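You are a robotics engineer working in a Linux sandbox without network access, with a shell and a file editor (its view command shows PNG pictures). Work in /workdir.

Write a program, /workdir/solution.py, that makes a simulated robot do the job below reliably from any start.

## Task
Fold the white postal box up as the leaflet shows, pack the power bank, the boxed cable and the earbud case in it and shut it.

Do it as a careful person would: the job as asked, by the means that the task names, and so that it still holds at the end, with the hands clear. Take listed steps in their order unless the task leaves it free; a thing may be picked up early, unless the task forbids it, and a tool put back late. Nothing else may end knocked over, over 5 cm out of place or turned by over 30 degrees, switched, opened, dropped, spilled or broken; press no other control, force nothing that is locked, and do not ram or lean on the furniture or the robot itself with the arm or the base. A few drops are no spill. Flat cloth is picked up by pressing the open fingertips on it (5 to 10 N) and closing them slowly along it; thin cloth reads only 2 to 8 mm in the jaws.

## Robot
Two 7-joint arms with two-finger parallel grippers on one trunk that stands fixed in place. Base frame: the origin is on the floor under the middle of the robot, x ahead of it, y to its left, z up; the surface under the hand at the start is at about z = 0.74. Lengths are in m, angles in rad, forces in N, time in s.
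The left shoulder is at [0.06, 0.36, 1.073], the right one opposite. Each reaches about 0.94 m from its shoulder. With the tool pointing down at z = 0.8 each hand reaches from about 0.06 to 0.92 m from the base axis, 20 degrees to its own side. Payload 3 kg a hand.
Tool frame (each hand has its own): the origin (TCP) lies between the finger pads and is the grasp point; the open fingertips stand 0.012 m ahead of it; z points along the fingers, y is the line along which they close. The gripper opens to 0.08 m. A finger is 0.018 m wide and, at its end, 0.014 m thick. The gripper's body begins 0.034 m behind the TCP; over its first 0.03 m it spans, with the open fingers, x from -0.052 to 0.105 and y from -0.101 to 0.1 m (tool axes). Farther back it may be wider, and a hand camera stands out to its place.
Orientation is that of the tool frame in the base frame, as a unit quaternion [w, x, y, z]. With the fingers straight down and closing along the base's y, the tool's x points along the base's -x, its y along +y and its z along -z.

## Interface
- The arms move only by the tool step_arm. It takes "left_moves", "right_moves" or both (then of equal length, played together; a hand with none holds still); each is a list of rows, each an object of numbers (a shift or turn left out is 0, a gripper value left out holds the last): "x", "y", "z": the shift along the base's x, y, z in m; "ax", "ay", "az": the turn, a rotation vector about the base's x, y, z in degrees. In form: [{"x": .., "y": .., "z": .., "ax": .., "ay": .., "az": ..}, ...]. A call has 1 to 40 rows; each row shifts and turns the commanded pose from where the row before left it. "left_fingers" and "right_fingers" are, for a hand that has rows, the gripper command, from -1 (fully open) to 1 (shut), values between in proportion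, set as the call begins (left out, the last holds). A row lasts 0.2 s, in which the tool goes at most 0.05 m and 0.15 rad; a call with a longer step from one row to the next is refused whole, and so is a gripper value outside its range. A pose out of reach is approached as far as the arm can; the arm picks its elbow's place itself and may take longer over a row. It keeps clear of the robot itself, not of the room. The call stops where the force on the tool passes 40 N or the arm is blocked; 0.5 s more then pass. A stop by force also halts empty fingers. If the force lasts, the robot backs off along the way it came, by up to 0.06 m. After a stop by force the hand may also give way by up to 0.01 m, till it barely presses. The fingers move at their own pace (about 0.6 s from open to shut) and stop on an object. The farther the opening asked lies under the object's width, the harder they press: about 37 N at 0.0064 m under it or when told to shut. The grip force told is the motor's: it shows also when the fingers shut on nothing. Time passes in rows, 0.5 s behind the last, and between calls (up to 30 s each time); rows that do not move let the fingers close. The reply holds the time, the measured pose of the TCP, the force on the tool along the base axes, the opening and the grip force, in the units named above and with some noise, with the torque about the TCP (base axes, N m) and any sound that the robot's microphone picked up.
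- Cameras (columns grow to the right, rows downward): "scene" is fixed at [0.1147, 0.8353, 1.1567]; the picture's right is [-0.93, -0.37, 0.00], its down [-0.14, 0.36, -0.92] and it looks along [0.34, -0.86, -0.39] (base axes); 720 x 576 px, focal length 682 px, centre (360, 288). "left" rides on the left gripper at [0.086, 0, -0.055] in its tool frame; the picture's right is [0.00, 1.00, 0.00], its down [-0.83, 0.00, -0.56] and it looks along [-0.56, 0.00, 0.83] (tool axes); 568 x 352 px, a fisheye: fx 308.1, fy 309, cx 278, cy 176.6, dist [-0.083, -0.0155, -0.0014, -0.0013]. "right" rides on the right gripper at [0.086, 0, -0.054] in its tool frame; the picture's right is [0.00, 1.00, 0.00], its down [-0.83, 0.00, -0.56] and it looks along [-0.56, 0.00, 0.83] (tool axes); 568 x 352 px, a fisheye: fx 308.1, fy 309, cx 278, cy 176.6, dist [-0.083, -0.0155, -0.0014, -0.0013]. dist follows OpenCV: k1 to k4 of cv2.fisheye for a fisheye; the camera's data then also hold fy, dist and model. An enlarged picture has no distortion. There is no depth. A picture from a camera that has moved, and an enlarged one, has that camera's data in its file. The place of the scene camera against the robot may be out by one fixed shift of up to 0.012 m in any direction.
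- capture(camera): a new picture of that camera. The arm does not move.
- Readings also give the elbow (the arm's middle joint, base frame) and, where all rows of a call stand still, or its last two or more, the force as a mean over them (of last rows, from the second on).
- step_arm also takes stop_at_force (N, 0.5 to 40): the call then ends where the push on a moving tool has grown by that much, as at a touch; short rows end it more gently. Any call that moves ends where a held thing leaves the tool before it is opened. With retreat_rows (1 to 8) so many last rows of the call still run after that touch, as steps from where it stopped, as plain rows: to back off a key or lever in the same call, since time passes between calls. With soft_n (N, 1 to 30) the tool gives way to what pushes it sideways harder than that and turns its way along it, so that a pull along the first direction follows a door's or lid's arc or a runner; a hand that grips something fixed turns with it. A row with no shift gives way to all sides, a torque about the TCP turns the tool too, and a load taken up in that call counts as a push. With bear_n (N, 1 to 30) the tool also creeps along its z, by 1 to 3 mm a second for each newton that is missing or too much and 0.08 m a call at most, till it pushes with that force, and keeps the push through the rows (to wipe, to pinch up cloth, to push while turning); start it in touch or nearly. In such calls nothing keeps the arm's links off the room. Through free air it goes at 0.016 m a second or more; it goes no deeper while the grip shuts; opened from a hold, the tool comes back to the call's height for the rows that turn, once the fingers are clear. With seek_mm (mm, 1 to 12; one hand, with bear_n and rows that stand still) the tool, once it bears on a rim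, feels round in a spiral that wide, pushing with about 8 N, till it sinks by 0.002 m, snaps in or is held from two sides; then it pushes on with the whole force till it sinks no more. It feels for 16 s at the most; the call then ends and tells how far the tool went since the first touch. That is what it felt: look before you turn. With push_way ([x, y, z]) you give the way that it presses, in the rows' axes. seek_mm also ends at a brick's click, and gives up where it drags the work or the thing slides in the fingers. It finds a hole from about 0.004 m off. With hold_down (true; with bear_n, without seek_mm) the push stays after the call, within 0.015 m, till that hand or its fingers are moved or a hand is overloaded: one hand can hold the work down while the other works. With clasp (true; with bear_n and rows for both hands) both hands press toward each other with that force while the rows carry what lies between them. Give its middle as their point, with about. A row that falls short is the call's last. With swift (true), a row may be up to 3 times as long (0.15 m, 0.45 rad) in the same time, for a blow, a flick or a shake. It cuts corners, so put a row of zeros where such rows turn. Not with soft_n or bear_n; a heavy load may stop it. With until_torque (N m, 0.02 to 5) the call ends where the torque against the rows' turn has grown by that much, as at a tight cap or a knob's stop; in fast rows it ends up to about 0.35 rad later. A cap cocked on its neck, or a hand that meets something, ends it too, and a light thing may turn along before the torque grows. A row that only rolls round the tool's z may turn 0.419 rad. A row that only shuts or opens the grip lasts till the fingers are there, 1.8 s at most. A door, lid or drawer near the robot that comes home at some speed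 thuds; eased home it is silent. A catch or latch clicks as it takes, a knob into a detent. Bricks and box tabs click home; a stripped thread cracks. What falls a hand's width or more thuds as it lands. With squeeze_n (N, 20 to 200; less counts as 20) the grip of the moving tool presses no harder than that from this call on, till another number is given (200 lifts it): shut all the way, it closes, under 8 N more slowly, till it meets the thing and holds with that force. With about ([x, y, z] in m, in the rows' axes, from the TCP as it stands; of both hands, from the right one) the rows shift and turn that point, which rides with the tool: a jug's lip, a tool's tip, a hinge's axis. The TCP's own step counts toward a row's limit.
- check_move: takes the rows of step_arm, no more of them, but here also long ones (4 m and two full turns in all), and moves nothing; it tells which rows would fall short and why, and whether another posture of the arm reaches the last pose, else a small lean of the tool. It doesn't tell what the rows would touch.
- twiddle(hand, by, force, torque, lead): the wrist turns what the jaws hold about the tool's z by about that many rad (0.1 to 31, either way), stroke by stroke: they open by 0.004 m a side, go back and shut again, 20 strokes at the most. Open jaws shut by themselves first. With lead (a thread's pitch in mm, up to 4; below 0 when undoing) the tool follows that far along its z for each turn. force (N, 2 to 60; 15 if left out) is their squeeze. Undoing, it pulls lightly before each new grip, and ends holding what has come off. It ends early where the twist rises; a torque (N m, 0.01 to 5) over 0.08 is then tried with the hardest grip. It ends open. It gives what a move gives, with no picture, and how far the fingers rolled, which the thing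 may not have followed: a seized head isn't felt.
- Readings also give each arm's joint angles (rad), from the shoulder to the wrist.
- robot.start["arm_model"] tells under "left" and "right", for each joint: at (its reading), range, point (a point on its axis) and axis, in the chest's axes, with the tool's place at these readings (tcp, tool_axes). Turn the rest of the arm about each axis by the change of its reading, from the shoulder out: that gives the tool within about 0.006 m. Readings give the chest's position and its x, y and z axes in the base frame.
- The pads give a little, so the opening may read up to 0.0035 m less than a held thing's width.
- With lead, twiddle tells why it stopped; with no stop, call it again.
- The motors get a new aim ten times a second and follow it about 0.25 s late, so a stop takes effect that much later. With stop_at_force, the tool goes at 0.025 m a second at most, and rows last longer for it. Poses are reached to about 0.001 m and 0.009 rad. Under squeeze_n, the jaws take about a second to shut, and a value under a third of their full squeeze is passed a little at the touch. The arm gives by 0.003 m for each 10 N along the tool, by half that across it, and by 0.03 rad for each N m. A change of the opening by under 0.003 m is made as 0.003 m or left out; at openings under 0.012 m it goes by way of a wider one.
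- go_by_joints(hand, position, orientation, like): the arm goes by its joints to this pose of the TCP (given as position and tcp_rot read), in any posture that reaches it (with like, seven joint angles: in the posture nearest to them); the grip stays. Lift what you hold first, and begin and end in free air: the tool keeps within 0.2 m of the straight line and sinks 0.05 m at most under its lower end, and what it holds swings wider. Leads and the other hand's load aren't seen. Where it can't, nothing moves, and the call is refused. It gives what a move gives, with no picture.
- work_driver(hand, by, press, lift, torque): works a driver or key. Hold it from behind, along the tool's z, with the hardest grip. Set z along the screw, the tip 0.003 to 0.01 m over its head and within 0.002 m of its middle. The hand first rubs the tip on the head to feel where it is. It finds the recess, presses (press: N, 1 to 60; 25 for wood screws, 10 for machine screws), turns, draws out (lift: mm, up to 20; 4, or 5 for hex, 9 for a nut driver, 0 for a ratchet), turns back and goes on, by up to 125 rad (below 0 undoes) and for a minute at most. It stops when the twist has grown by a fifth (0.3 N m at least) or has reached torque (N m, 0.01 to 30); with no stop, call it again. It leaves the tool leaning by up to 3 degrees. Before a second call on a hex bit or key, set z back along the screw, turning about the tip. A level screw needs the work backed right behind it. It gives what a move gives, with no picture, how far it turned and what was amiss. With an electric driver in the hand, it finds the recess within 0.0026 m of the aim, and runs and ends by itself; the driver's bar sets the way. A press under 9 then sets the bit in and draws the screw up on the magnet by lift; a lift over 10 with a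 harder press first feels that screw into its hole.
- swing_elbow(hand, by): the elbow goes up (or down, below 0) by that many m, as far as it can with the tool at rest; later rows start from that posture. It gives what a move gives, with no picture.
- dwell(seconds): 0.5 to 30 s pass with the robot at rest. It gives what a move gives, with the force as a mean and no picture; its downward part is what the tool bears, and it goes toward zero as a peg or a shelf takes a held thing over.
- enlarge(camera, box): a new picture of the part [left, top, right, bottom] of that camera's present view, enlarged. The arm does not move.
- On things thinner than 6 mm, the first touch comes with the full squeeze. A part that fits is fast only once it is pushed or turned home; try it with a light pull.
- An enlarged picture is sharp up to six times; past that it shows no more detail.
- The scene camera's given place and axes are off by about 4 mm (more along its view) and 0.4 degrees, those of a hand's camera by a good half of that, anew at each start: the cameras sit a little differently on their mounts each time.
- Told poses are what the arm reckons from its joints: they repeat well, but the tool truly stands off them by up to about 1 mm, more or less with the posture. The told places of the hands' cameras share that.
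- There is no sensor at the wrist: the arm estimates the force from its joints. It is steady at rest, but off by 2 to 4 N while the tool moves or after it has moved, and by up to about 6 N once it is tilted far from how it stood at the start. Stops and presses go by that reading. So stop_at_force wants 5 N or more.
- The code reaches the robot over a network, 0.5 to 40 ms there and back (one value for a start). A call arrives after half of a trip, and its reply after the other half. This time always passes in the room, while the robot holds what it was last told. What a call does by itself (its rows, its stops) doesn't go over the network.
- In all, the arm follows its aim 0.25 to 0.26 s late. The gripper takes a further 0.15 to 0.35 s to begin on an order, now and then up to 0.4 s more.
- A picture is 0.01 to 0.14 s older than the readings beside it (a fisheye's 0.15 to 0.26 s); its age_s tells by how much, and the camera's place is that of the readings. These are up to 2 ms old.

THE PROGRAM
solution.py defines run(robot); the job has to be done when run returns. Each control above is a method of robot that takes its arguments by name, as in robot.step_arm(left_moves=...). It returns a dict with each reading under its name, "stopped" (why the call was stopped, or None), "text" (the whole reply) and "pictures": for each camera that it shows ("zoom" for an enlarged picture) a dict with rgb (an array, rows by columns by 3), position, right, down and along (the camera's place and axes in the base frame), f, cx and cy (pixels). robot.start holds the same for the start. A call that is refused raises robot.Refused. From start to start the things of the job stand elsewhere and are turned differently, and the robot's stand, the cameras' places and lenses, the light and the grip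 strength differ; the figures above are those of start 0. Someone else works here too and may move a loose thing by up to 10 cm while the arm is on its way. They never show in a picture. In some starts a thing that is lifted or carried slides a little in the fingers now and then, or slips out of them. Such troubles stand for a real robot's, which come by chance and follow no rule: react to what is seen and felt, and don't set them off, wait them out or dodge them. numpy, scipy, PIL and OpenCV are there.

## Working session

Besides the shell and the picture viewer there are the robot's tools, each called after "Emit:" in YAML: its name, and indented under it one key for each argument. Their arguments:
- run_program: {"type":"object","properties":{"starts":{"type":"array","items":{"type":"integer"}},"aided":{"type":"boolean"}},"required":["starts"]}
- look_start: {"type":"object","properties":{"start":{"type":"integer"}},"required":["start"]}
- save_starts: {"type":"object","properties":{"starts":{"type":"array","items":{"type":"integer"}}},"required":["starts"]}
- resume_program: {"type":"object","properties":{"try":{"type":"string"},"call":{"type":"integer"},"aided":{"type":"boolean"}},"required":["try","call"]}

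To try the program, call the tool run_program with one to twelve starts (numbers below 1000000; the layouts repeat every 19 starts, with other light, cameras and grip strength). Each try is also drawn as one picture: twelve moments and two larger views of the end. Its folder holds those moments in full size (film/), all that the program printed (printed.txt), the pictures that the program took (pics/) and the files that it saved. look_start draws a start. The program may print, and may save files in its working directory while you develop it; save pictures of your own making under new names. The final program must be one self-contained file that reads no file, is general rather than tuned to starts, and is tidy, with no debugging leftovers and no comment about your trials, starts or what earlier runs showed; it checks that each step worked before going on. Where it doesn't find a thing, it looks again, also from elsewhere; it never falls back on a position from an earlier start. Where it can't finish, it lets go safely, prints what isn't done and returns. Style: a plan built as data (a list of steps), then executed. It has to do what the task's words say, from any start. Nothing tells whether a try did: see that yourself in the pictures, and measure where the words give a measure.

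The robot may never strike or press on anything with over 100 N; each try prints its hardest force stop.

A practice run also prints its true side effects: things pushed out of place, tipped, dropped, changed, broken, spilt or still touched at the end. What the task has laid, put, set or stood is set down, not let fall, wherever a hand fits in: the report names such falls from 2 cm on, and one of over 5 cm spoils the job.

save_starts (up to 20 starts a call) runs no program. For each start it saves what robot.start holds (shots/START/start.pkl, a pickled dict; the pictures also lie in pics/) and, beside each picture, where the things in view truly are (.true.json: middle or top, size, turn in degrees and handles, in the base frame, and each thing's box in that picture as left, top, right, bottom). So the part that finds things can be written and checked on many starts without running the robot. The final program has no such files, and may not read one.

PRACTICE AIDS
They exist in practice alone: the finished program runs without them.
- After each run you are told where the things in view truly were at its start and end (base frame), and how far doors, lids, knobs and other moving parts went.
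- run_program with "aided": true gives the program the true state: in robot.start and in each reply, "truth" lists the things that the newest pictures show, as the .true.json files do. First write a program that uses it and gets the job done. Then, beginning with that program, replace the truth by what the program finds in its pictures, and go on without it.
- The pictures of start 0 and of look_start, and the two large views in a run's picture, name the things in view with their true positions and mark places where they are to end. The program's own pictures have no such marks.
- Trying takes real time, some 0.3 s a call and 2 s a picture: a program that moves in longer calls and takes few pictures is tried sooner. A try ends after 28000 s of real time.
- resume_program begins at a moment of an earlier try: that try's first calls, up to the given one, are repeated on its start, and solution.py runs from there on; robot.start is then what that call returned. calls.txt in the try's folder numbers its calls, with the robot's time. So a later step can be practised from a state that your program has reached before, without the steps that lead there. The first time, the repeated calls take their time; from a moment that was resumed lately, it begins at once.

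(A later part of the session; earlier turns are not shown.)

Emit:
run_program:
  starts: [1000,1001,1002,1003,1004,1005,1006,1007,1008,1009]

```text
start 1000: the program ran to its end; ended at 1112 s after 563 calls; force stops 0; side effects: none; picture: runs/152_start1000/film.png
truly, at the start (base frame, m): white postal box middle [0.404, -0.066, 0.741], turned 4.0 degrees; power bank middle [0.445, 0.389, 0.75], turned 9.0 degrees; white postal box inside top [0.403, -0.065, 0.743], turned 4.0 degrees; boxed cable middle [0.44, -0.433, 0.75], turned -31.0 degrees; earbud case middle [0.521, -0.348, 0.75], turned -4.0 degrees; box leaflet middle [0.698, -0.054, 0.873], turned -79.0 degrees; white postal box right lid wing middle [0.503, 0.138, 0.741], turned to 0.0 degrees (shut 90.0, open 0.0); white postal box right back ear middle [0.52, 0.041, 0.741], turned to 0.0 degrees (shut 90.0, open 0.0); white postal box inner wall middle [0.415, -0.217, 0.741], turned to 0.0 degrees (shut 90.0, open 0.0); white postal box wall top middle [0.413, -0.191, 0.741], turned to -0.0 degrees (shut 90.0, open 0.0); white postal box lid middle [0.389, 0.126, 0.741], turned to 0.0 degrees (shut 90.0, open 0.0); white postal box lid flap middle [0.383, 0.216, 0.741], turned to 0.0 degrees (shut 90.0, open 0.0); white postal box right side middle [0.527, -0.057, 0.741], turned to 0.0 degrees (shut 90.0, open 0.0); white postal box front wall middle [0.411, -0.165, 0.741], turned to -0.0 degrees (shut 90.0, open 0.0); white postal box back wall middle [0.396, 0.033, 0.741], turned to -0.0 degrees (shut 90.0, open 0.0); white postal box right front ear middle [0.535, -0.159, 0.741], turned to -0.0 degrees (shut 90.0, open 0.0)
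truly, at the end (base frame, m): white postal box middle [0.369, -0.206, 0.741], turned -1.0 degrees; power bank middle [0.32, -0.207, 0.753], turned -90.0 degrees; white postal box inside top [0.369, -0.205, 0.743], turned -1.0 degrees; boxed cable middle [0.418, -0.201, 0.753], turned -91.0 degrees; earbud case middle [0.37, -0.23, 0.753], turned 90.0 degrees; white postal box wall top middle [0.368, -0.28, 0.787], turned to 80.9 degrees (shut 90.0, open 0.0); white postal box front wall middle [0.368, -0.283, 0.764], turned to 89.4 degrees (shut 90.0, open 0.0); white postal box inner wall middle [0.368, -0.276, 0.766], turned to 98.1 degrees (shut 90.0, open 0.0); white postal box lid flap middle [0.368, -0.272, 0.766], turned to 86.1 degrees (shut 90.0, open 0.0); white postal box right lid wing middle [0.465, -0.203, 0.768], turned to 93.7 degrees (shut 90.0, open 0.0); white postal box right side middle [0.47, -0.207, 0.764], turned to 91.1 degrees (shut 90.0, open 0.0); white postal box lid middle [0.369, -0.199, 0.785], turned to 93.5 degrees (shut 90.0, open 0.0); white postal box right back ear middle [0.445, -0.134, 0.763], turned to 89.4 degrees (shut 90.0, open 0.0); white postal box back wall middle [0.37, -0.129, 0.764], turned to 87.3 degrees (shut 90.0, open 0.0); white postal box left lid wing middle [0.273, -0.201, 0.768], turned to 93.0 degrees (shut 90.0, open 0.0); white postal box left side middle [0.268, -0.205, 0.764], turned to 90.6 degrees (shut 90.0, open 0.0)
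truly, parts that move: white postal box right lid wing turns from 90 (shut) to 0 (open) degrees: 0 at the start, 0 to 157.4 on the way, 93.7 at the end; white postal box right back ear turns from 90 (shut) to 0 (open) degrees: 0 at the start, -54.4 to 154.1 on the way, 89.4 at the end; white postal box inner wall turns from 90 (shut) to 0 (open) degrees: 0 at the start, -0.1 to 110.5 on the way, 98.1 at the end; white postal box wall top turns from 90 (shut) to 0 (open) degrees: -0 at the start, -0 to 97.9 on the way, 80.9 at the end; white postal box lid turns from 90 (shut) to 0 (open) degrees: 0 at the start, -0.3 to 93.5 on the way, 93.5 at the end; white postal box lid flap turns from 90 (shut) to 0 (open) degrees: 0 at the start, 0 to 136.5 on the way, 86.1 at the end; white postal box right side turns from 90 (shut) to 0 (open) degrees: 0 at the start, 0 to 153.2 on the way, 91.1 at the end; white postal box front wall turns from 90 (shut) to 0 (open) degrees: -0 at the start, -0.1 to 91.6 on the way, 89.4 at the end
find the things
make room for the work on the front
lay the blank square
lift the far side
lift the near side
fold the far side up
fold the near side up
raise the elbow at the front
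lay the blank square again
fold the far front ear in
fold the near front ear in
lift the front
raise the front wall
roll the inner wall in
make room for the work on the back
lay the box square
fold the far back ear in
fold the near back ear in
make room for the work on the lid
lay the box square again
turn both elbows out
lift the far wing
fold the far wing up
raise the elbow at the lid
lift the near wing
fold the near wing up
turn both elbows out again
lift the lid's flap
fold the lid's flap up
pack the earbud case
pack the power bank
pack the boxed cable
shut the lid
The box is packed and shut.

start 1001: the program ran to its end; ended at 1140 s after 593 calls; force stops 1, the hardest at 44 N; side effects: none; picture: runs/152_start1001/film.png
truly, at the start (base frame, m): white postal box middle [0.534, 0.122, 0.741], turned 170.0 degrees; power bank middle [0.437, 0.363, 0.75], turned 92.0 degrees; white postal box inside top [0.534, 0.121, 0.743], turned 170.0 degrees; boxed cable middle [0.593, -0.359, 0.75], turned -125.0 degrees; earbud case middle [0.755, -0.167, 0.75], turned 140.0 degrees; white postal box inner wall middle [0.561, 0.271, 0.741], turned to 0.0 degrees (shut 90.0, open 0.0); white postal box wall top middle [0.556, 0.246, 0.741], turned to -0.0 degrees (shut 90.0, open 0.0); white postal box front wall middle [0.552, 0.22, 0.741], turned to -0.0 degrees (shut 90.0, open 0.0); white postal box left front ear middle [0.674, 0.201, 0.741], turned to -0.0 degrees (shut 90.0, open 0.0); white postal box left side middle [0.657, 0.101, 0.741], turned to 0.0 degrees (shut 90.0, open 0.0); white postal box right front ear middle [0.43, 0.244, 0.741], turned to -0.0 degrees (shut 90.0, open 0.0); white postal box right side middle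 [0.412, 0.144, 0.741], turned to 0.0 degrees (shut 90.0, open 0.0); white postal box left lid wing middle [0.612, -0.091, 0.741], turned to 0.0 degrees (shut 90.0, open 0.0); white postal box back wall middle [0.517, 0.025, 0.741], turned to -0.0 degrees (shut 90.0, open 0.0); white postal box left back ear middle [0.639, 0.004, 0.741], turned to 0.0 degrees (shut 90.0, open 0.0); white postal box lid flap middle [0.485, -0.156, 0.741], turned to 0.0 degrees (shut 90.0, open 0.0)
truly, at the end (base frame, m): white postal box wall top middle [0.557, 0.128, 0.787], turned to 80.3 degrees (shut 90.0, open 0.0); white postal box front wall middle [0.557, 0.131, 0.764], turned to 89.4 degrees (shut 90.0, open 0.0); white postal box inner wall middle [0.557, 0.124, 0.766], turned to 98.7 degrees (shut 90.0, open 0.0); white postal box lid flap middle [0.557, 0.119, 0.767], turned to 86.5 degrees (shut 90.0, open 0.0); white postal box lid middle [0.558, 0.047, 0.786], turned to 93.1 degrees (shut 90.0, open 0.0); white postal box left side middle [0.659, 0.056, 0.764], turned to 90.2 degrees (shut 90.0, open 0.0); white postal box right lid wing middle [0.462, 0.048, 0.769], turned to 93.8 degrees (shut 90.0, open 0.0); white postal box right side middle [0.457, 0.053, 0.764], turned to 91.3 degrees (shut 90.0, open 0.0); white postal box back wall middle [0.559, -0.023, 0.764], turned to 87.2 degrees (shut 90.0, open 0.0); box leaflet middle [0.949, 0.003, 0.873], turned -96.0 degrees
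truly, parts that move: white postal box inner wall turns from 90 (shut) to 0 (open) degrees: 0 at the start, 0 to 109.3 on the way, 98.7 at the end; white postal box wall top turns from 90 (shut) to 0 (open) degrees: -0 at the start, -0 to 98 on the way, 80.3 at the end; white postal box front wall turns from 90 (shut) to 0 (open) degrees: -0 at the start, -0 to 91.8 on the way, 89.4 at the end; white postal box left front ear turns from 90 (shut) to 0 (open) degrees: -0 at the start, -48.8 to 153.4 on the way, 89.6 at the end; white postal box left side turns from 90 (shut) to 0 (open) degrees: 0 at the start, 0 to 151.7 on the way, 90.2 at the end; white postal box right front ear turns from 90 (shut) to 0 (open) degrees: -0 at the start, -65.5 to 153.7 on the way, 89.6 at the end; white postal box right side turns from 90 (shut) to 0 (open) degrees: 0 at the start, 0 to 156.6 on the way, 91.3 at the end; white postal box left lid wing turns from 90 (shut) to 0 (open) degrees: 0 at the start, 0 to 157.8 on the way, 93.9 at the end
find the things
make room for the work on the front
lay the blank square
lift the far side
lift the near side
fold the far side up
fold the near side up
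raise the elbow at the front
lay the blank square again
fold the far front ear in
fold the near front ear in
lift the front
raise the front wall
roll the inner wall in
  the arm stopped: stopped in row 6 (left hand): the force on the tool passed its limit at 44 N (the readings are from after the stop); the commanded pose is now the measured one
make room for the work on the back
lay the box square
fold the far back ear in
fold the near back ear in
make room for the work on the lid
lay the box square again
turn both elbows out
lift the far wing
fold the far wing up
raise the elbow at the lid
lift the near wing
fold the near wing up
turn both elbows out again
lift the lid's flap
fold the lid's flap up
pack the earbud case
pack the power bank
pack the boxed cable
shut the lid
The box is packed and shut.

start 1002: the program ran to its end; ended at 1088 s after 572 calls; force stops 0; side effects: none; picture: runs/152_start1002/film.png
truly, at the start (base frame, m): white postal box middle [0.479, -0.002, 0.741], turned 21.0 degrees; power bank middle [0.619, 0.498, 0.75], turned -115.0 degrees; white postal box inside top [0.479, 0.0, 0.743], turned 21.0 degrees; boxed cable middle [0.415, -0.268, 0.75], turned -88.0 degrees; earbud case middle [0.592, -0.249, 0.75], turned -175.0 degrees; white postal box inner wall middle [0.534, -0.142, 0.741], turned to -0.0 degrees (shut 90.0, open 0.0); white postal box wall top middle [0.525, -0.118, 0.741], turned to -0.0 degrees (shut 90.0, open 0.0); white postal box front wall middle [0.515, -0.094, 0.741], turned to -0.0 degrees (shut 90.0, open 0.0); white postal box right back ear middle [0.559, 0.136, 0.741], turned to 0.0 degrees (shut 90.0, open 0.0); white postal box right lid wing middle [0.514, 0.223, 0.741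], turned to 0.0 degrees (shut 90.0, open 0.0); white postal box right front ear middle [0.632, -0.051, 0.741], turned to -0.0 degrees (shut 90.0, open 0.0); white postal box back wall middle [0.443, 0.091, 0.741], turned to -0.0 degrees (shut 90.0, open 0.0); white postal box lid middle [0.409, 0.178, 0.741], turned to -0.0 degrees (shut 90.0, open 0.0); white postal box right side middle [0.595, 0.044, 0.741], turned to 0.0 degrees (shut 90.0, open 0.0); white postal box left front ear middle [0.401, -0.142, 0.741], turned to -0.0 degrees (shut 90.0, open 0.0); white postal box lid flap middle [0.376, 0.262, 0.741], turned to 0.0 degrees (shut 90.0, open 0.0)
truly, at the end (base frame, m): white postal box middle [0.506, -0.062, 0.741], turned -2.0 degrees; power bank middle [0.459, -0.056, 0.753], turned -92.0 degrees; white postal box inside top [0.506, -0.06, 0.743], turned -2.0 degrees; boxed cable middle [0.553, -0.06, 0.753], turned -92.0 degrees; earbud case middle [0.505, -0.089, 0.753], turned -92.0 degrees; white postal box wall top middle [0.504, -0.135, 0.787], turned to 80.1 degrees (shut 90.0, open 0.0); white postal box front wall middle [0.504, -0.139, 0.764], turned to 89.4 degrees (shut 90.0, open 0.0); white postal box inner wall middle [0.504, -0.131, 0.766], turned to 98.8 degrees (shut 90.0, open 0.0); white postal box lid flap middle [0.504, -0.127, 0.767], turned to 86.5 degrees (shut 90.0, open 0.0); white postal box lid middle [0.506, -0.055, 0.786], turned to 93.1 degrees (shut 90.0, open 0.0); white postal box right lid wing middle [0.602, -0.06, 0.769], turned to 94.7 degrees (shut 90.0, open 0.0); white postal box right side middle [0.607, -0.065, 0.764], turned to 91.5 degrees (shut 90.0, open 0.0); white postal box left lid wing middle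 [0.41, -0.054, 0.769], turned to 92.1 degrees (shut 90.0, open 0.0); white postal box left side middle [0.405, -0.059, 0.764], turned to 91.0 degrees (shut 90.0, open 0.0); white postal box back wall middle [0.509, 0.016, 0.764], turned to 87.2 degrees (shut 90.0, open 0.0); white postal box right back ear middle [0.584, 0.009, 0.763], turned to 89.5 degrees (shut 90.0, open 0.0)
truly, parts that move: white postal box inner wall turns from 90 (shut) to 0 (open) degrees: -0 at the start, -0 to 109.5 on the way, 98.8 at the end; white postal box wall top turns from 90 (shut) to 0 (open) degrees: -0 at the start, -0.1 to 98.1 on the way, 80.1 at the end; white postal box front wall turns from 90 (shut) to 0 (open) degrees: -0 at the start, -0 to 91.7 on the way, 89.4 at the end; white postal box right back ear turns from 90 (shut) to 0 (open) degrees: 0 at the start, -57.6 to 153.4 on the way, 89.5 at the end; white postal box right lid wing turns from 90 (shut) to 0 (open) degrees: 0 at the start, 0 to 159.4 on the way, 94.7 at the end; white postal box right front ear turns from 90 (shut) to 0 (open) degrees: -0 at the start, -57.6 to 154 on the way, 89.6 at the end; white postal box back wall turns from 90 (shut) to 0 (open) degrees: -0 at the start, -0.1 to 90.6 on the way, 87.2 at the end; white postal box lid turns from 90 (shut) to 0 (open) degrees: -0 at the start, -0.3 to 93.1 on the way, 93.1 at the end
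find the things
make room for the work on the front
lay the blank square
lift the far side
lift the near side
fold the far side up
fold the near side up
raise the elbow at the front
lay the blank square again
fold the far front ear in
fold the near front ear in
lift the front
raise the front wall
roll the inner wall in
make room for the work on the back
lay the box square
fold the far back ear in
fold the near back ear in
make room for the work on the lid
lay the box square again
turn both elbows out
lift the far wing
fold the far wing up
raise the elbow at the lid
lift the near wing
fold the near wing up
turn both elbows out again
lift the lid's flap
fold the lid's flap up
pack the earbud case
pack the power bank
pack the boxed cable
shut the lid
The box is packed and shut.

start 1003: the program ran to its end; ended at 1002 s after 523 calls; force stops 0; side effects: none; picture: runs/152_start1003/film.png
truly, at the start (base frame, m): white postal box middle [0.544, -0.011, 0.741], turned 4.0 degrees; power bank middle [0.521, 0.378, 0.75], turned -152.0 degrees; white postal box inside top [0.543, -0.009, 0.743], turned 4.0 degrees; boxed cable middle [0.563, -0.35, 0.75], turned -99.0 degrees; earbud case middle [0.727, -0.166, 0.75], turned -80.0 degrees; white postal box lid flap middle [0.525, 0.271, 0.741], turned to 0.0 degrees (shut 90.0, open 0.0); white postal box right lid wing middle [0.644, 0.192, 0.741], turned to 0.0 degrees (shut 90.0, open 0.0); white postal box lid middle [0.531, 0.182, 0.741], turned to 0.0 degrees (shut 90.0, open 0.0); white postal box right back ear middle [0.661, 0.096, 0.741], turned to 0.0 degrees (shut 90.0, open 0.0); white postal box back wall middle [0.537, 0.088, 0.741], turned to -0.0 degrees (shut 90.0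, open 0.0); white postal box left lid wing middle [0.417, 0.177, 0.741], turned to 0.0 degrees (shut 90.0, open 0.0); white postal box inner wall middle [0.553, -0.161, 0.741], turned to 0.0 degrees (shut 90.0, open 0.0); white postal box wall top middle [0.552, -0.136, 0.741], turned to -0.0 degrees (shut 90.0, open 0.0); white postal box left back ear middle [0.413, 0.079, 0.741], turned to 0.0 degrees (shut 90.0, open 0.0); white postal box front wall middle [0.55, -0.11, 0.741], turned to -0.0 degrees (shut 90.0, open 0.0); white postal box right side middle [0.667, -0.003, 0.741], turned to 0.0 degrees (shut 90.0, open 0.0)
truly, at the end (base frame, m): white postal box middle [0.551, -0.061, 0.741], turned -2.0 degrees; power bank middle [0.501, -0.056, 0.753], turned 88.0 degrees; white postal box inside top [0.551, -0.059, 0.743], turned -2.0 degrees; boxed cable middle [0.599, -0.059, 0.753], turned -91.0 degrees; earbud case middle [0.552, -0.087, 0.753], turned -92.0 degrees; white postal box wall top middle [0.549, -0.134, 0.787], turned to 81.5 degrees (shut 90.0, open 0.0); white postal box front wall middle [0.549, -0.137, 0.764], turned to 89.4 degrees (shut 90.0, open 0.0); white postal box lid flap middle [0.549, -0.126, 0.767], turned to 86.5 degrees (shut 90.0, open 0.0); white postal box inner wall middle [0.549, -0.13, 0.765], turned to 97.4 degrees (shut 90.0, open 0.0); white postal box lid middle [0.551, -0.053, 0.786], turned to 93.1 degrees (shut 90.0, open 0.0); white postal box right lid wing middle [0.648, -0.059, 0.769], turned to 91.7 degrees (shut 90.0, open 0.0); white postal box right side middle [0.653, -0.064, 0.764], turned to 90.3 degrees (shut 90.0, open 0.0); white postal box left lid wing middle [0.456, -0.053, 0.769], turned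 to 93.7 degrees (shut 90.0, open 0.0); white postal box left side middle [0.45, -0.057, 0.764], turned to 90.3 degrees (shut 90.0, open 0.0); white postal box back wall middle [0.554, 0.017, 0.764], turned to 87.2 degrees (shut 90.0, open 0.0); white postal box right back ear middle [0.629, 0.011, 0.764], turned to 89.4 degrees (shut 90.0, open 0.0)
truly, parts that move: white postal box lid flap turns from 90 (shut) to 0 (open) degrees: 0 at the start, 0 to 129.5 on the way, 86.5 at the end; white postal box right lid wing turns from 90 (shut) to 0 (open) degrees: 0 at the start, 0 to 154.3 on the way, 91.7 at the end; white postal box lid turns from 90 (shut) to 0 (open) degrees: 0 at the start, -0.2 to 93.1 on the way, 93.1 at the end; white postal box right back ear turns from 90 (shut) to 0 (open) degrees: 0 at the start, -56.4 to 152.1 on the way, 89.4 at the end; white postal box back wall turns from 90 (shut) to 0 (open) degrees: -0 at the start, -0.2 to 90.6 on the way, 87.2 at the end; white postal box left lid wing turns from 90 (shut) to 0 (open) degrees: 0 at the start, 0 to 157.7 on the way, 93.7 at the end; white postal box inner wall turns from 90 (shut) to 0 (open) degrees: 0 at the start, 0 to 102.4 on the way, 97.4 at the end; white postal box wall top turns from 90 (shut) to 0 (open) degrees: -0 at the start, -0 to 98 on the way, 81.5 at the end
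find the things
make room for the work on the front
lay the blank square
lift the far side
lift the near side
fold the far side up
fold the near side up
raise the elbow at the front
lay the blank square again
fold the far front ear in
fold the near front ear in
lift the front
raise the front wall
roll the inner wall in
make room for the work on the back
lay the box square
fold the far back ear in
fold the near back ear in
make room for the work on the lid
lay the box square again
turn both elbows out
lift the far wing
fold the far wing up
raise the elbow at the lid
lift the near wing
fold the near wing up
turn both elbows out again
lift the lid's flap
fold the lid's flap up
pack the earbud case
pack the power bank
pack the boxed cable
shut the lid
The box is packed and shut.

start 1004: the program ran to its end; ended at 1176 s after 658 calls; force stops 0; side effects: none; picture: runs/152_start1004/film.png
truly, at the start (base frame, m): white postal box middle [0.589, -0.004, 0.741], turned 28.0 degrees; power bank middle [0.67, 0.338, 0.75], turned 17.0 degrees; white postal box inside top [0.588, -0.003, 0.743], turned 28.0 degrees; boxed cable middle [0.667, -0.265, 0.75], turned 6.0 degrees; earbud case middle [0.818, -0.35, 0.75], turned -12.0 degrees; white postal box left front ear middle [0.528, -0.153, 0.741], turned to -0.0 degrees (shut 90.0, open 0.0); white postal box right lid wing middle [0.597, 0.223, 0.741], turned to 0.0 degrees (shut 90.0, open 0.0); white postal box lid middle [0.498, 0.166, 0.741], turned to -0.0 degrees (shut 90.0, open 0.0); white postal box left side middle [0.48, -0.063, 0.741], turned to 0.0 degrees (shut 90.0, open 0.0); white postal box right back ear middle [0.652, 0.141, 0.741], turned to 0.0 degrees (shut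 90.0, open 0.0); white postal box back wall middle [0.542, 0.083, 0.741], turned to -0.0 degrees (shut 90.0, open 0.0); white postal box lid flap middle [0.455, 0.245, 0.741], turned to 0.0 degrees (shut 90.0, open 0.0); white postal box inner wall middle [0.66, -0.137, 0.741], turned to -0.0 degrees (shut 90.0, open 0.0); white postal box wall top middle [0.648, -0.115, 0.741], turned to -0.0 degrees (shut 90.0, open 0.0); white postal box front wall middle [0.636, -0.092, 0.741], turned to -0.0 degrees (shut 90.0, open 0.0); white postal box right side middle [0.698, 0.054, 0.741], turned to 0.0 degrees (shut 90.0, open 0.0)
truly, at the end (base frame, m): white postal box middle [0.596, -0.13, 0.741], turned -2.0 degrees; power bank middle [0.548, -0.128, 0.753], turned -92.0 degrees; white postal box inside top [0.596, -0.128, 0.743], turned -2.0 degrees; boxed cable middle [0.647, -0.126, 0.753], turned 88.0 degrees; earbud case middle [0.596, -0.153, 0.753], turned 88.0 degrees; white postal box wall top middle [0.594, -0.203, 0.787], turned to 79.9 degrees (shut 90.0, open 0.0); white postal box front wall middle [0.594, -0.206, 0.764], turned to 89.5 degrees (shut 90.0, open 0.0); white postal box inner wall middle [0.594, -0.199, 0.766], turned to 99.1 degrees (shut 90.0, open 0.0); white postal box lid flap middle [0.594, -0.195, 0.767], turned to 86.3 degrees (shut 90.0, open 0.0); white postal box lid middle [0.597, -0.123, 0.786], turned to 93.3 degrees (shut 90.0, open 0.0); white postal box right lid wing middle [0.693, -0.128, 0.769], turned to 92.0 degrees (shut 90.0, open 0.0); white postal box right side middle [0.698, -0.133, 0.764], turned to 90.1 degrees (shut 90.0, open 0.0); white postal box left lid wing middle [0.501, -0.122, 0.769], turned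 to 94.5 degrees (shut 90.0, open 0.0); white postal box left side middle [0.495, -0.126, 0.764], turned to 91.1 degrees (shut 90.0, open 0.0); white postal box back wall middle [0.599, -0.052, 0.764], turned to 87.2 degrees (shut 90.0, open 0.0); white postal box right back ear middle [0.675, -0.059, 0.764], turned to 89.4 degrees (shut 90.0, open 0.0)
truly, parts that move: white postal box left front ear turns from 90 (shut) to 0 (open) degrees: -0 at the start, -68 to 153.4 on the way, 89.6 at the end; white postal box right lid wing turns from 90 (shut) to 0 (open) degrees: 0 at the start, 0 to 154.6 on the way, 92 at the end; white postal box lid turns from 90 (shut) to 0 (open) degrees: -0 at the start, -0.3 to 93.3 on the way, 93.3 at the end; white postal box left side turns from 90 (shut) to 0 (open) degrees: 0 at the start, 0 to 157.3 on the way, 91.1 at the end; white postal box right back ear turns from 90 (shut) to 0 (open) degrees: 0 at the start, -49.8 to 155.1 on the way, 89.4 at the end; white postal box back wall turns from 90 (shut) to 0 (open) degrees: -0 at the start, -0.7 to 90.6 on the way, 87.2 at the end; white postal box lid flap turns from 90 (shut) to 0 (open) degrees: 0 at the start, 0 to 133.3 on the way, 86.3 at the end; white postal box inner wall turns from 90 (shut) to 0 (open) degrees: -0 at the start, -0 to 109.8 on the way, 99.1 at the end
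find the things
make room for the work on the front
lay the blank square
lift the far side
lift the near side
fold the far side up
fold the near side up
raise the elbow at the front
lay the blank square again
fold the far front ear in
fold the near front ear in
lift the front
raise the front wall
roll the inner wall in
make room for the work on the back
lay the box square
fold the far back ear in
fold the near back ear in
make room for the work on the lid
lay the box square again
turn both elbows out
lift the far wing
fold the far wing up
raise the elbow at the lid
lift the near wing
fold the near wing up
turn both elbows out again
lift the lid's flap
fold the lid's flap up
pack the earbud case
pack the power bank
pack the boxed cable
shut the lid
The box is packed and shut.

start 1005: the program ran to its end; ended at 1059 s after 562 calls; force stops 0; side effects: none; picture: runs/152_start1005/film.png
truly, at the start (base frame, m): white postal box middle [0.624, 0.084, 0.741], turned 177.0 degrees; power bank middle [0.559, 0.386, 0.75], turned 111.0 degrees; white postal box inside top [0.624, 0.082, 0.743], turned 177.0 degrees; boxed cable middle [0.49, -0.417, 0.75], turned -48.0 degrees; earbud case middle [0.524, -0.281, 0.75], turned 26.0 degrees; white postal box lid flap middle [0.61, -0.199, 0.741], turned to 0.0 degrees (shut 90.0, open 0.0); white postal box inner wall middle [0.631, 0.234, 0.741], turned to 0.0 degrees (shut 90.0, open 0.0); white postal box wall top middle [0.63, 0.209, 0.741], turned to -0.0 degrees (shut 90.0, open 0.0); white postal box front wall middle [0.628, 0.183, 0.741], turned to -0.0 degrees (shut 90.0, open 0.0); white postal box lid middle [0.615, -0.109, 0.741], turned to 0.0 degrees (shut 90.0, open 0.0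); white postal box right front ear middle [0.505, 0.191, 0.741], turned to -0.0 degrees (shut 90.0, open 0.0); white postal box left front ear middle [0.752, 0.18, 0.741], turned to -0.0 degrees (shut 90.0, open 0.0); white postal box left lid wing middle [0.729, -0.117, 0.741], turned to 0.0 degrees (shut 90.0, open 0.0); white postal box right lid wing middle [0.501, -0.107, 0.741], turned to 0.0 degrees (shut 90.0, open 0.0); white postal box right side middle [0.5, 0.09, 0.741], turned to 0.0 degrees (shut 90.0, open 0.0); white postal box left side middle [0.748, 0.078, 0.741], turned to 0.0 degrees (shut 90.0, open 0.0)
truly, at the end (base frame, m): white postal box wall top middle [0.547, 0.138, 0.787], turned to 80.4 degrees (shut 90.0, open 0.0); white postal box front wall middle [0.547, 0.142, 0.764], turned to 89.4 degrees (shut 90.0, open 0.0); white postal box lid flap middle [0.548, 0.13, 0.767], turned to 86.4 degrees (shut 90.0, open 0.0); white postal box inner wall middle [0.548, 0.135, 0.766], turned to 98.6 degrees (shut 90.0, open 0.0); white postal box lid middle [0.551, 0.058, 0.786], turned to 93.1 degrees (shut 90.0, open 0.0); white postal box left side middle [0.652, 0.069, 0.764], turned to 90.4 degrees (shut 90.0, open 0.0); white postal box right lid wing middle [0.455, 0.056, 0.769], turned to 91.7 degrees (shut 90.0, open 0.0); white postal box right side middle [0.45, 0.06, 0.764], turned to 91.1 degrees (shut 90.0, open 0.0); white postal box back wall middle [0.554, -0.013, 0.764], turned to 87.2 degrees (shut 90.0, open 0.0); box leaflet middle [0.949, 0.055, 0.873], turned -95.0 degrees
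truly, parts that move: white postal box lid flap turns from 90 (shut) to 0 (open) degrees: 0 at the start, 0 to 135.4 on the way, 86.4 at the end; white postal box inner wall turns from 90 (shut) to 0 (open) degrees: 0 at the start, -0.1 to 109.8 on the way, 98.6 at the end; white postal box wall top turns from 90 (shut) to 0 (open) degrees: -0 at the start, -0 to 97.8 on the way, 80.4 at the end; white postal box front wall turns from 90 (shut) to 0 (open) degrees: -0 at the start, -0 to 91.7 on the way, 89.4 at the end; white postal box lid turns from 90 (shut) to 0 (open) degrees: 0 at the start, -0.3 to 93.1 on the way, 93.1 at the end; white postal box right front ear turns from 90 (shut) to 0 (open) degrees: -0 at the start, -60.1 to 154.8 on the way, 89.6 at the end; white postal box left front ear turns from 90 (shut) to 0 (open) degrees: -0 at the start, -50.3 to 153.6 on the way, 89.6 at the end; white postal box left lid wing turns from 90 (shut) to 0 (open) degrees: 0 at the start, 0 to 155.9 on the way, 92.8 at the end
find the things
make room for the work on the front
lay the blank square
lift the far side
lift the near side
fold the far side up
fold the near side up
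raise the elbow at the front
lay the blank square again
fold the far front ear in
fold the near front ear in
lift the front
raise the front wall
roll the inner wall in
make room for the work on the back
lay the box square
fold the far back ear in
fold the near back ear in
make room for the work on the lid
lay the box square again
turn both elbows out
lift the far wing
fold the far wing up
raise the elbow at the lid
lift the near wing
fold the near wing up
turn both elbows out again
lift the lid's flap
fold the lid's flap up
pack the earbud case
pack the power bank
pack the boxed cable
shut the lid
The box is packed and shut.

start 1006: the program ran to its end; ended at 1163 s after 631 calls; force stops 0; side effects: none; picture: runs/152_start1006/film.png
truly, at the start (base frame, m): white postal box middle [0.591, 0.091, 0.741], turned -179.0 degrees; power bank middle [0.639, 0.38, 0.75], turned -163.0 degrees; white postal box inside top [0.591, 0.09, 0.743], turned -179.0 degrees; boxed cable middle [0.703, -0.259, 0.75], turned 172.0 degrees; earbud case middle [0.545, -0.275, 0.75], turned 137.0 degrees; white postal box right front ear middle [0.465, 0.191, 0.741], turned to -0.0 degrees (shut 90.0, open 0.0); white postal box inner wall middle [0.589, 0.242, 0.741], turned to 0.0 degrees (shut 90.0, open 0.0); white postal box wall top middle [0.589, 0.217, 0.741], turned to -0.0 degrees (shut 90.0, open 0.0); white postal box front wall middle [0.589, 0.191, 0.741], turned to -0.0 degrees (shut 90.0, open 0.0); white postal box right side middle [0.467, 0.089, 0.741], turned to 0.0 degrees (shut 90.0, open 0.0); white postal box lid flap middle [0.596, -0.191, 0.741], turned to 0.0 degrees (shut 90.0, open 0.0); white postal box lid middle [0.595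, -0.102, 0.741], turned to 0.0 degrees (shut 90.0, open 0.0); white postal box left front ear middle [0.713, 0.195, 0.741], turned to -0.0 degrees (shut 90.0, open 0.0); white postal box left lid wing middle [0.709, -0.103, 0.741], turned to 0.0 degrees (shut 90.0, open 0.0); white postal box right back ear middle [0.469, -0.009, 0.741], turned to 0.0 degrees (shut 90.0, open 0.0); white postal box right lid wing middle [0.481, -0.107, 0.741], turned to 0.0 degrees (shut 90.0, open 0.0)
truly, at the end (base frame, m): white postal box wall top middle [0.603, 0.171, 0.787], turned to 78.9 degrees (shut 90.0, open 0.0); white postal box front wall middle [0.603, 0.174, 0.764], turned to 89.5 degrees (shut 90.0, open 0.0); white postal box inner wall middle [0.604, 0.167, 0.766], turned to 100.0 degrees (shut 90.0, open 0.0); white postal box lid flap middle [0.604, 0.163, 0.766], turned to 86.1 degrees (shut 90.0, open 0.0); white postal box lid middle [0.606, 0.09, 0.785], turned to 93.6 degrees (shut 90.0, open 0.0); white postal box left side middle [0.707, 0.1, 0.764], turned to 89.7 degrees (shut 90.0, open 0.0); white postal box right lid wing middle [0.51, 0.09, 0.768], turned to 93.4 degrees (shut 90.0, open 0.0); white postal box right side middle [0.505, 0.094, 0.764], turned to 91.4 degrees (shut 90.0, open 0.0); white postal box back wall middle [0.608, 0.02, 0.764], turned to 87.3 degrees (shut 90.0, open 0.0); box leaflet middle [0.951, 0.144, 0.873], turned -70.0 degrees
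truly, parts that move: white postal box right front ear turns from 90 (shut) to 0 (open) degrees: -0 at the start, -58.9 to 151.3 on the way, 89.6 at the end; white postal box inner wall turns from 90 (shut) to 0 (open) degrees: 0 at the start, 0 to 110.1 on the way, 100 at the end; white postal box wall top turns from 90 (shut) to 0 (open) degrees: -0 at the start, -0.5 to 91.9 on the way, 78.9 at the end; white postal box front wall turns from 90 (shut) to 0 (open) degrees: -0 at the start, -0 to 91.8 on the way, 89.5 at the end; white postal box right side turns from 90 (shut) to 0 (open) degrees: 0 at the start, 0 to 154.5 on the way, 91.4 at the end; white postal box lid flap turns from 90 (shut) to 0 (open) degrees: 0 at the start, 0 to 134.1 on the way, 86.1 at the end; white postal box lid turns from 90 (shut) to 0 (open) degrees: 0 at the start, -0.1 to 93.6 on the way, 93.6 at the end; white postal box left front ear turns from 90 (shut) to 0 (open) degrees: -0 at the start, -44.6 to 154.7 on the way, 89.6 at the end
find the things
make room for the work on the front
  the arm stopped: stopped in row 15 (right hand): the held thing left the tool; the commanded pose is now the measured one
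lay the blank square
lift the far side
lift the near side
fold the far side up
fold the near side up
raise the elbow at the front
lay the blank square again
fold the far front ear in
fold the near front ear in
lift the front
raise the front wall
roll the inner wall in
make room for the work on the back
lay the box square
fold the far back ear in
fold the near back ear in
make room for the work on the lid
lay the box square again
turn both elbows out
lift the far wing
fold the far wing up
raise the elbow at the lid
lift the near wing
fold the near wing up
turn both elbows out again
lift the lid's flap
fold the lid's flap up
pack the earbud case
pack the power bank
  the arm stopped: stopped in row 17 (left hand): the held thing left the tool; the commanded pose is now the measured one
pack the boxed cable
shut the lid
The box is packed and shut.

start 1007: the program ran to its end; ended at 1158 s after 616 calls; force stops 0; side effects: none; picture: runs/152_start1007/film.png
truly, at the start (base frame, m): white postal box middle [0.406, -0.054, 0.741], turned -5.0 degrees; power bank middle [0.386, 0.402, 0.75], turned 32.0 degrees; white postal box inside top [0.406, -0.052, 0.743], turned -5.0 degrees; boxed cable middle [0.396, -0.313, 0.75], turned -123.0 degrees; earbud case middle [0.538, -0.275, 0.75], turned 25.0 degrees; box leaflet middle [0.745, 0.115, 0.873], turned -83.0 degrees; white postal box right lid wing middle [0.536, 0.133, 0.741], turned to 0.0 degrees (shut 90.0, open 0.0); white postal box right back ear middle [0.538, 0.035, 0.741], turned to 0.0 degrees (shut 90.0, open 0.0); white postal box lid middle [0.422, 0.139, 0.741], turned to 0.0 degrees (shut 90.0, open 0.0); white postal box lid flap middle [0.429, 0.228, 0.741],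 turned to 0.0 degrees (shut 90.0, open 0.0); white postal box back wall middle [0.414, 0.045, 0.741], turned to -0.0 degrees (shut 90.0, open 0.0); white postal box right side middle [0.53, -0.064, 0.741], turned to 0.0 degrees (shut 90.0, open 0.0); white postal box left lid wing middle [0.309, 0.151, 0.741], turned to 0.0 degrees (shut 90.0, open 0.0); white postal box right front ear middle [0.522, -0.165, 0.741], turned to -0.0 degrees (shut 90.0, open 0.0); white postal box inner wall middle [0.394, -0.204, 0.741], turned to 0.0 degrees (shut 90.0, open 0.0); white postal box wall top middle [0.396, -0.178, 0.741], turned to -0.0 degrees (shut 90.0, open 0.0)
truly, at the end (base frame, m): white postal box middle [0.426, -0.007, 0.741], turned -3.0 degrees; power bank middle [0.379, 0.0, 0.753], turned 87.0 degrees; white postal box inside top [0.426, -0.005, 0.743], turned -3.0 degrees; boxed cable middle [0.475, -0.004, 0.753], turned -92.0 degrees; earbud case middle [0.423, -0.031, 0.753], turned 88.0 degrees; white postal box wall top middle [0.422, -0.08, 0.787], turned to 80.2 degrees (shut 90.0, open 0.0); white postal box front wall middle [0.422, -0.084, 0.764], turned to 89.5 degrees (shut 90.0, open 0.0); white postal box inner wall middle [0.422, -0.076, 0.766], turned to 98.8 degrees (shut 90.0, open 0.0); white postal box lid flap middle [0.423, -0.072, 0.767], turned to 86.4 degrees (shut 90.0, open 0.0); white postal box lid middle [0.426, 0.0, 0.786], turned to 93.2 degrees (shut 90.0, open 0.0); white postal box right lid wing middle [0.522, -0.007, 0.769], turned to 93.6 degrees (shut 90.0, open 0.0); white postal box right side middle [0.527, -0.011, 0.764], turned to 91.3 degrees (shut 90.0, open 0.0); white postal box left lid wing middle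 [0.33, 0.002, 0.769], turned to 93.9 degrees (shut 90.0, open 0.0); white postal box left side middle [0.325, -0.002, 0.764], turned to 91.5 degrees (shut 90.0, open 0.0); white postal box right back ear middle [0.504, 0.063, 0.763], turned to 89.4 degrees (shut 90.0, open 0.0); white postal box back wall middle [0.429, 0.071, 0.764], turned to 87.2 degrees (shut 90.0, open 0.0)
truly, parts that move: white postal box right lid wing turns from 90 (shut) to 0 (open) degrees: 0 at the start, 0 to 157.6 on the way, 93.6 at the end; white postal box right back ear turns from 90 (shut) to 0 (open) degrees: 0 at the start, -53.4 to 152.6 on the way, 89.4 at the end; white postal box lid turns from 90 (shut) to 0 (open) degrees: 0 at the start, -0.3 to 93.2 on the way, 93.2 at the end; white postal box lid flap turns from 90 (shut) to 0 (open) degrees: 0 at the start, 0 to 134.5 on the way, 86.4 at the end; white postal box back wall turns from 90 (shut) to 0 (open) degrees: -0 at the start, -0.2 to 90.6 on the way, 87.2 at the end; white postal box right side turns from 90 (shut) to 0 (open) degrees: 0 at the start, 0 to 152.9 on the way, 91.3 at the end; white postal box left lid wing turns from 90 (shut) to 0 (open) degrees: 0 at the start, 0 to 158 on the way, 93.9 at the end; white postal box right front ear turns from 90 (shut) to 0 (open) degrees: -0 at the start, -53.5 to 155.3 on the way, 89.6 at the end
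find the things
make room for the work on the front
  the arm stopped: stopped in row 17 (left hand): the held thing left the tool; the commanded pose is now the measured one
lay the blank square
lift the far side
lift the near side
fold the far side up
fold the near side up
raise the elbow at the front
lay the blank square again
fold the far front ear in
fold the near front ear in
lift the front
raise the front wall
roll the inner wall in
make room for the work on the back
lay the box square
fold the far back ear in
fold the near back ear in
make room for the work on the lid
lay the box square again
turn both elbows out
lift the far wing
fold the far wing up
raise the elbow at the lid
lift the near wing
fold the near wing up
turn both elbows out again
lift the lid's flap
fold the lid's flap up
pack the earbud case
pack the power bank
  the arm stopped: stopped in row 5 (left hand): the held thing left the tool; the commanded pose is now the measured one
pack the boxed cable
shut the lid
The box is packed and shut.

start 1008: the program ran to its end; ended at 1001 s after 522 calls; force stops 0; side effects: none; picture: runs/152_start1008/film.png
truly, at the start (base frame, m): white postal box middle [0.493, 0.02, 0.741], turned -6.0 degrees; power bank middle [0.368, 0.373, 0.75], turned -45.0 degrees; white postal box inside top [0.493, 0.021, 0.743], turned -6.0 degrees; boxed cable middle [0.436, -0.239, 0.75], turned -109.0 degrees; earbud case middle [0.62, -0.185, 0.75], turned 48.0 degrees; white postal box inner wall middle [0.476, -0.13, 0.741], turned to 0.0 degrees (shut 90.0, open 0.0); white postal box wall top middle [0.479, -0.105, 0.741], turned to -0.0 degrees (shut 90.0, open 0.0); white postal box front wall middle [0.482, -0.079, 0.741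], turned to -0.0 degrees (shut 90.0, open 0.0); white postal box right front ear middle [0.605, -0.095, 0.741], turned to -0.0 degrees (shut 90.0, open 0.0); white postal box left front ear middle [0.358, -0.068, 0.741], turned to -0.0 degrees (shut 90.0, open 0.0); white postal box lid flap middle [0.524, 0.301, 0.741], turned to 0.0 degrees (shut 90.0, open 0.0); white postal box lid middle [0.514, 0.212, 0.741], turned to 0.0 degrees (shut 90.0, open 0.0); white postal box right lid wing middle [0.628, 0.202, 0.741], turned to 0.0 degrees (shut 90.0, open 0.0); white postal box right side middle [0.616, 0.006, 0.741], turned to 0.0 degrees (shut 90.0, open 0.0); white postal box left side middle [0.369, 0.033, 0.741], turned to 0.0 degrees (shut 90.0, open 0.0); white postal box left lid wing middle [0.401, 0.227, 0.741], turned to 0.0 degrees (shut 90.0, open 0.0)
truly, at the end (base frame, m): white postal box middle [0.491, -0.057, 0.741], turned -1.0 degrees; power bank middle [0.443, -0.054, 0.753], turned -92.0 degrees; white postal box inside top [0.492, -0.055, 0.743], turned -1.0 degrees; boxed cable middle [0.539, -0.054, 0.753], turned -91.0 degrees; earbud case middle [0.491, -0.082, 0.753], turned 89.0 degrees; white postal box wall top middle [0.49, -0.13, 0.787], turned to 80.3 degrees (shut 90.0, open 0.0); white postal box front wall middle [0.49, -0.134, 0.764], turned to 89.4 degrees (shut 90.0, open 0.0); white postal box inner wall middle [0.49, -0.126, 0.766], turned to 98.7 degrees (shut 90.0, open 0.0); white postal box lid flap middle [0.49, -0.122, 0.766], turned to 86.1 degrees (shut 90.0, open 0.0); white postal box lid middle [0.492, -0.05, 0.785], turned to 93.5 degrees (shut 90.0, open 0.0); white postal box right lid wing middle [0.588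, -0.055, 0.768], turned to 92.8 degrees (shut 90.0, open 0.0); white postal box right side middle [0.592, -0.059, 0.764], turned to 91.6 degrees (shut 90.0, open 0.0); white postal box left lid wing middle [0.395, -0.05, 0.768], turned to 92.6 degrees (shut 90.0, open 0.0); white postal box left side middle [0.39, -0.054, 0.764], turned to 91.1 degrees (shut 90.0, open 0.0); white postal box back wall middle [0.493, 0.021, 0.764], turned to 87.2 degrees (shut 90.0, open 0.0); white postal box right back ear middle [0.569, 0.015, 0.763], turned to 89.5 degrees (shut 90.0, open 0.0)
truly, parts that move: white postal box inner wall turns from 90 (shut) to 0 (open) degrees: 0 at the start, 0 to 109.7 on the way, 98.7 at the end; white postal box wall top turns from 90 (shut) to 0 (open) degrees: -0 at the start, -0 to 98.1 on the way, 80.3 at the end; white postal box front wall turns from 90 (shut) to 0 (open) degrees: -0 at the start, -0 to 91.7 on the way, 89.4 at the end; white postal box right front ear turns from 90 (shut) to 0 (open) degrees: -0 at the start, -56.4 to 155 on the way, 89.6 at the end; white postal box left front ear turns from 90 (shut) to 0 (open) degrees: -0 at the start, -65.5 to 154.7 on the way, 89.6 at the end; white postal box lid flap turns from 90 (shut) to 0 (open) degrees: 0 at the start, 0 to 132.4 on the way, 86.1 at the end; white postal box lid turns from 90 (shut) to 0 (open) degrees: 0 at the start, -0.3 to 93.5 on the way, 93.5 at the end; white postal box right lid wing turns from 90 (shut) to 0 (open) degrees: 0 at the start, 0 to 156.2 on the way, 92.8 at the end
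find the things
make room for the work on the front
lay the blank square
lift the far side
lift the near side
fold the far side up
fold the near side up
raise the elbow at the front
lay the blank square again
fold the far front ear in
fold the near front ear in
lift the front
raise the front wall
roll the inner wall in
make room for the work on the back
lay the box square
fold the far back ear in
fold the near back ear in
make room for the work on the lid
lay the box square again
turn both elbows out
lift the far wing
fold the far wing up
raise the elbow at the lid
lift the near wing
fold the near wing up
turn both elbows out again
lift the lid's flap
fold the lid's flap up
pack the earbud case
pack the power bank
pack the boxed cable
shut the lid
The box is packed and shut.

start 1009: the program ran to its end; ended at 1089 s after 598 calls; force stops 0; side effects: none; picture: runs/152_start1009/film.png
truly, at the start (base frame, m): white postal box middle [0.521, -0.053, 0.741], turned 4.0 degrees; power bank middle [0.603, 0.345, 0.75], turned 82.0 degrees; white postal box inside top [0.521, -0.051, 0.743], turned 4.0 degrees; boxed cable middle [0.55, -0.33, 0.75], turned 144.0 degrees; earbud case middle [0.416, -0.316, 0.75], turned 1.0 degrees; white postal box right lid wing middle [0.62, 0.152, 0.741], turned to 0.0 degrees (shut 90.0, open 0.0); white postal box lid flap middle [0.5, 0.229, 0.741], turned to 0.0 degrees (shut 90.0, open 0.0); white postal box lid middle [0.507, 0.14, 0.741], turned to 0.0 degrees (shut 90.0, open 0.0); box leaflet middle [0.806, 0.16, 0.873], turned -96.0 degrees; white postal box right back ear middle [0.638, 0.055, 0.741], turned to 0.0 degrees (shut 90.0, open 0.0); white postal box back wall middle [0.514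, 0.046, 0.741], turned to -0.0 degrees (shut 90.0, open 0.0); white postal box left lid wing middle [0.393, 0.134, 0.741], turned to 0.0 degrees (shut 90.0, open 0.0); white postal box inner wall middle [0.533, -0.203, 0.741], turned to 0.0 degrees (shut 90.0, open 0.0); white postal box wall top middle [0.531, -0.178, 0.741], turned to -0.0 degrees (shut 90.0, open 0.0); white postal box right front ear middle [0.653, -0.145, 0.741], turned to -0.0 degrees (shut 90.0, open 0.0); white postal box front wall middle [0.529, -0.152, 0.741], turned to -0.0 degrees (shut 90.0, open 0.0)
truly, at the end (base frame, m): white postal box middle [0.492, -0.062, 0.741], turned -1.0 degrees; power bank middle [0.443, -0.059, 0.753], turned 88.0 degrees; white postal box inside top [0.492, -0.06, 0.743], turned -1.0 degrees; boxed cable middle [0.541, -0.059, 0.753], turned 89.0 degrees; earbud case middle [0.491, -0.087, 0.753], turned 90.0 degrees; white postal box wall top middle [0.491, -0.135, 0.787], turned to 80.3 degrees (shut 90.0, open 0.0); white postal box front wall middle [0.491, -0.139, 0.764], turned to 89.4 degrees (shut 90.0, open 0.0); white postal box inner wall middle [0.491, -0.132, 0.766], turned to 98.6 degrees (shut 90.0, open 0.0); white postal box lid flap middle [0.491, -0.127, 0.767], turned to 86.4 degrees (shut 90.0, open 0.0); white postal box lid middle [0.492, -0.055, 0.786], turned to 93.2 degrees (shut 90.0, open 0.0); white postal box right lid wing middle [0.588, -0.059, 0.769], turned to 93.4 degrees (shut 90.0, open 0.0); white postal box right side middle [0.593, -0.063, 0.764], turned to 90.3 degrees (shut 90.0, open 0.0); white postal box left lid wing middle [0.396, -0.056, 0.769], turned to 94.1 degrees (shut 90.0, open 0.0); white postal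 box left side middle [0.391, -0.061, 0.764], turned to 90.7 degrees (shut 90.0, open 0.0); white postal box back wall middle [0.493, 0.016, 0.764], turned to 87.2 degrees (shut 90.0, open 0.0); white postal box right back ear middle [0.569, 0.011, 0.764], turned to 89.4 degrees (shut 90.0, open 0.0)
truly, parts that move: white postal box right lid wing turns from 90 (shut) to 0 (open) degrees: 0 at the start, 0 to 157 on the way, 93.4 at the end; white postal box lid flap turns from 90 (shut) to 0 (open) degrees: 0 at the start, 0 to 131 on the way, 86.4 at the end; white postal box lid turns from 90 (shut) to 0 (open) degrees: 0 at the start, -0.2 to 93.2 on the way, 93.2 at the end; white postal box right back ear turns from 90 (shut) to 0 (open) degrees: 0 at the start, -55.6 to 154.6 on the way, 89.4 at the end; white postal box back wall turns from 90 (shut) to 0 (open) degrees: -0 at the start, -0.4 to 90.6 on the way, 87.2 at the end; white postal box left lid wing turns from 90 (shut) to 0 (open) degrees: 0 at the start, 0 to 158.1 on the way, 94.1 at the end; white postal box inner wall turns from 90 (shut) to 0 (open) degrees: 0 at the start, 0 to 110.2 on the way, 98.6 at the end; white postal box wall top turns from 90 (shut) to 0 (open) degrees: -0 at the start, -0 to 97.9 on the way, 80.3 at the end
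find the things
make room for the work on the front
  the power bank isn't in the jaws
lay the blank square
lift the far side
lift the near side
fold the far side up
fold the near side up
raise the elbow at the front
lay the blank square again
fold the far front ear in
fold the near front ear in
lift the front
raise the front wall
roll the inner wall in
make room for the work on the back
lay the box square
fold the far back ear in
fold the near back ear in
make room for the work on the lid
lay the box square again
turn both elbows out
lift the far wing
fold the far wing up
raise the elbow at the lid
lift the near wing
fold the near wing up
turn both elbows out again
lift the lid's flap
fold the lid's flap up
pack the earbud case
pack the power bank
pack the boxed cable
shut the lid
The box is packed and shut.
```

```bash
cd /workdir && ls runs/152_start1001 runs/152_start1001/film; ls runs/152_start1001/pics | tail -12
```

```text
runs/152_start1001:
calls.txt
film
film.png
pics
printed.txt
solution.py

runs/152_start1001/film:
00_0s.png
01_46s.png
02_80s.png
03_118s.png
04_168s.png
05_233s.png
06_395s.png
07_559s.png
08_734s.png
09_869s.png
10_1022s.png
11_1140s.png
588_right.json
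588_right.png
594_right.json
594_right.png
599_right.json
599_right.png
608_left.json
608_left.png
612_right.json
612_right.png
645_left.json
645_left.png
```

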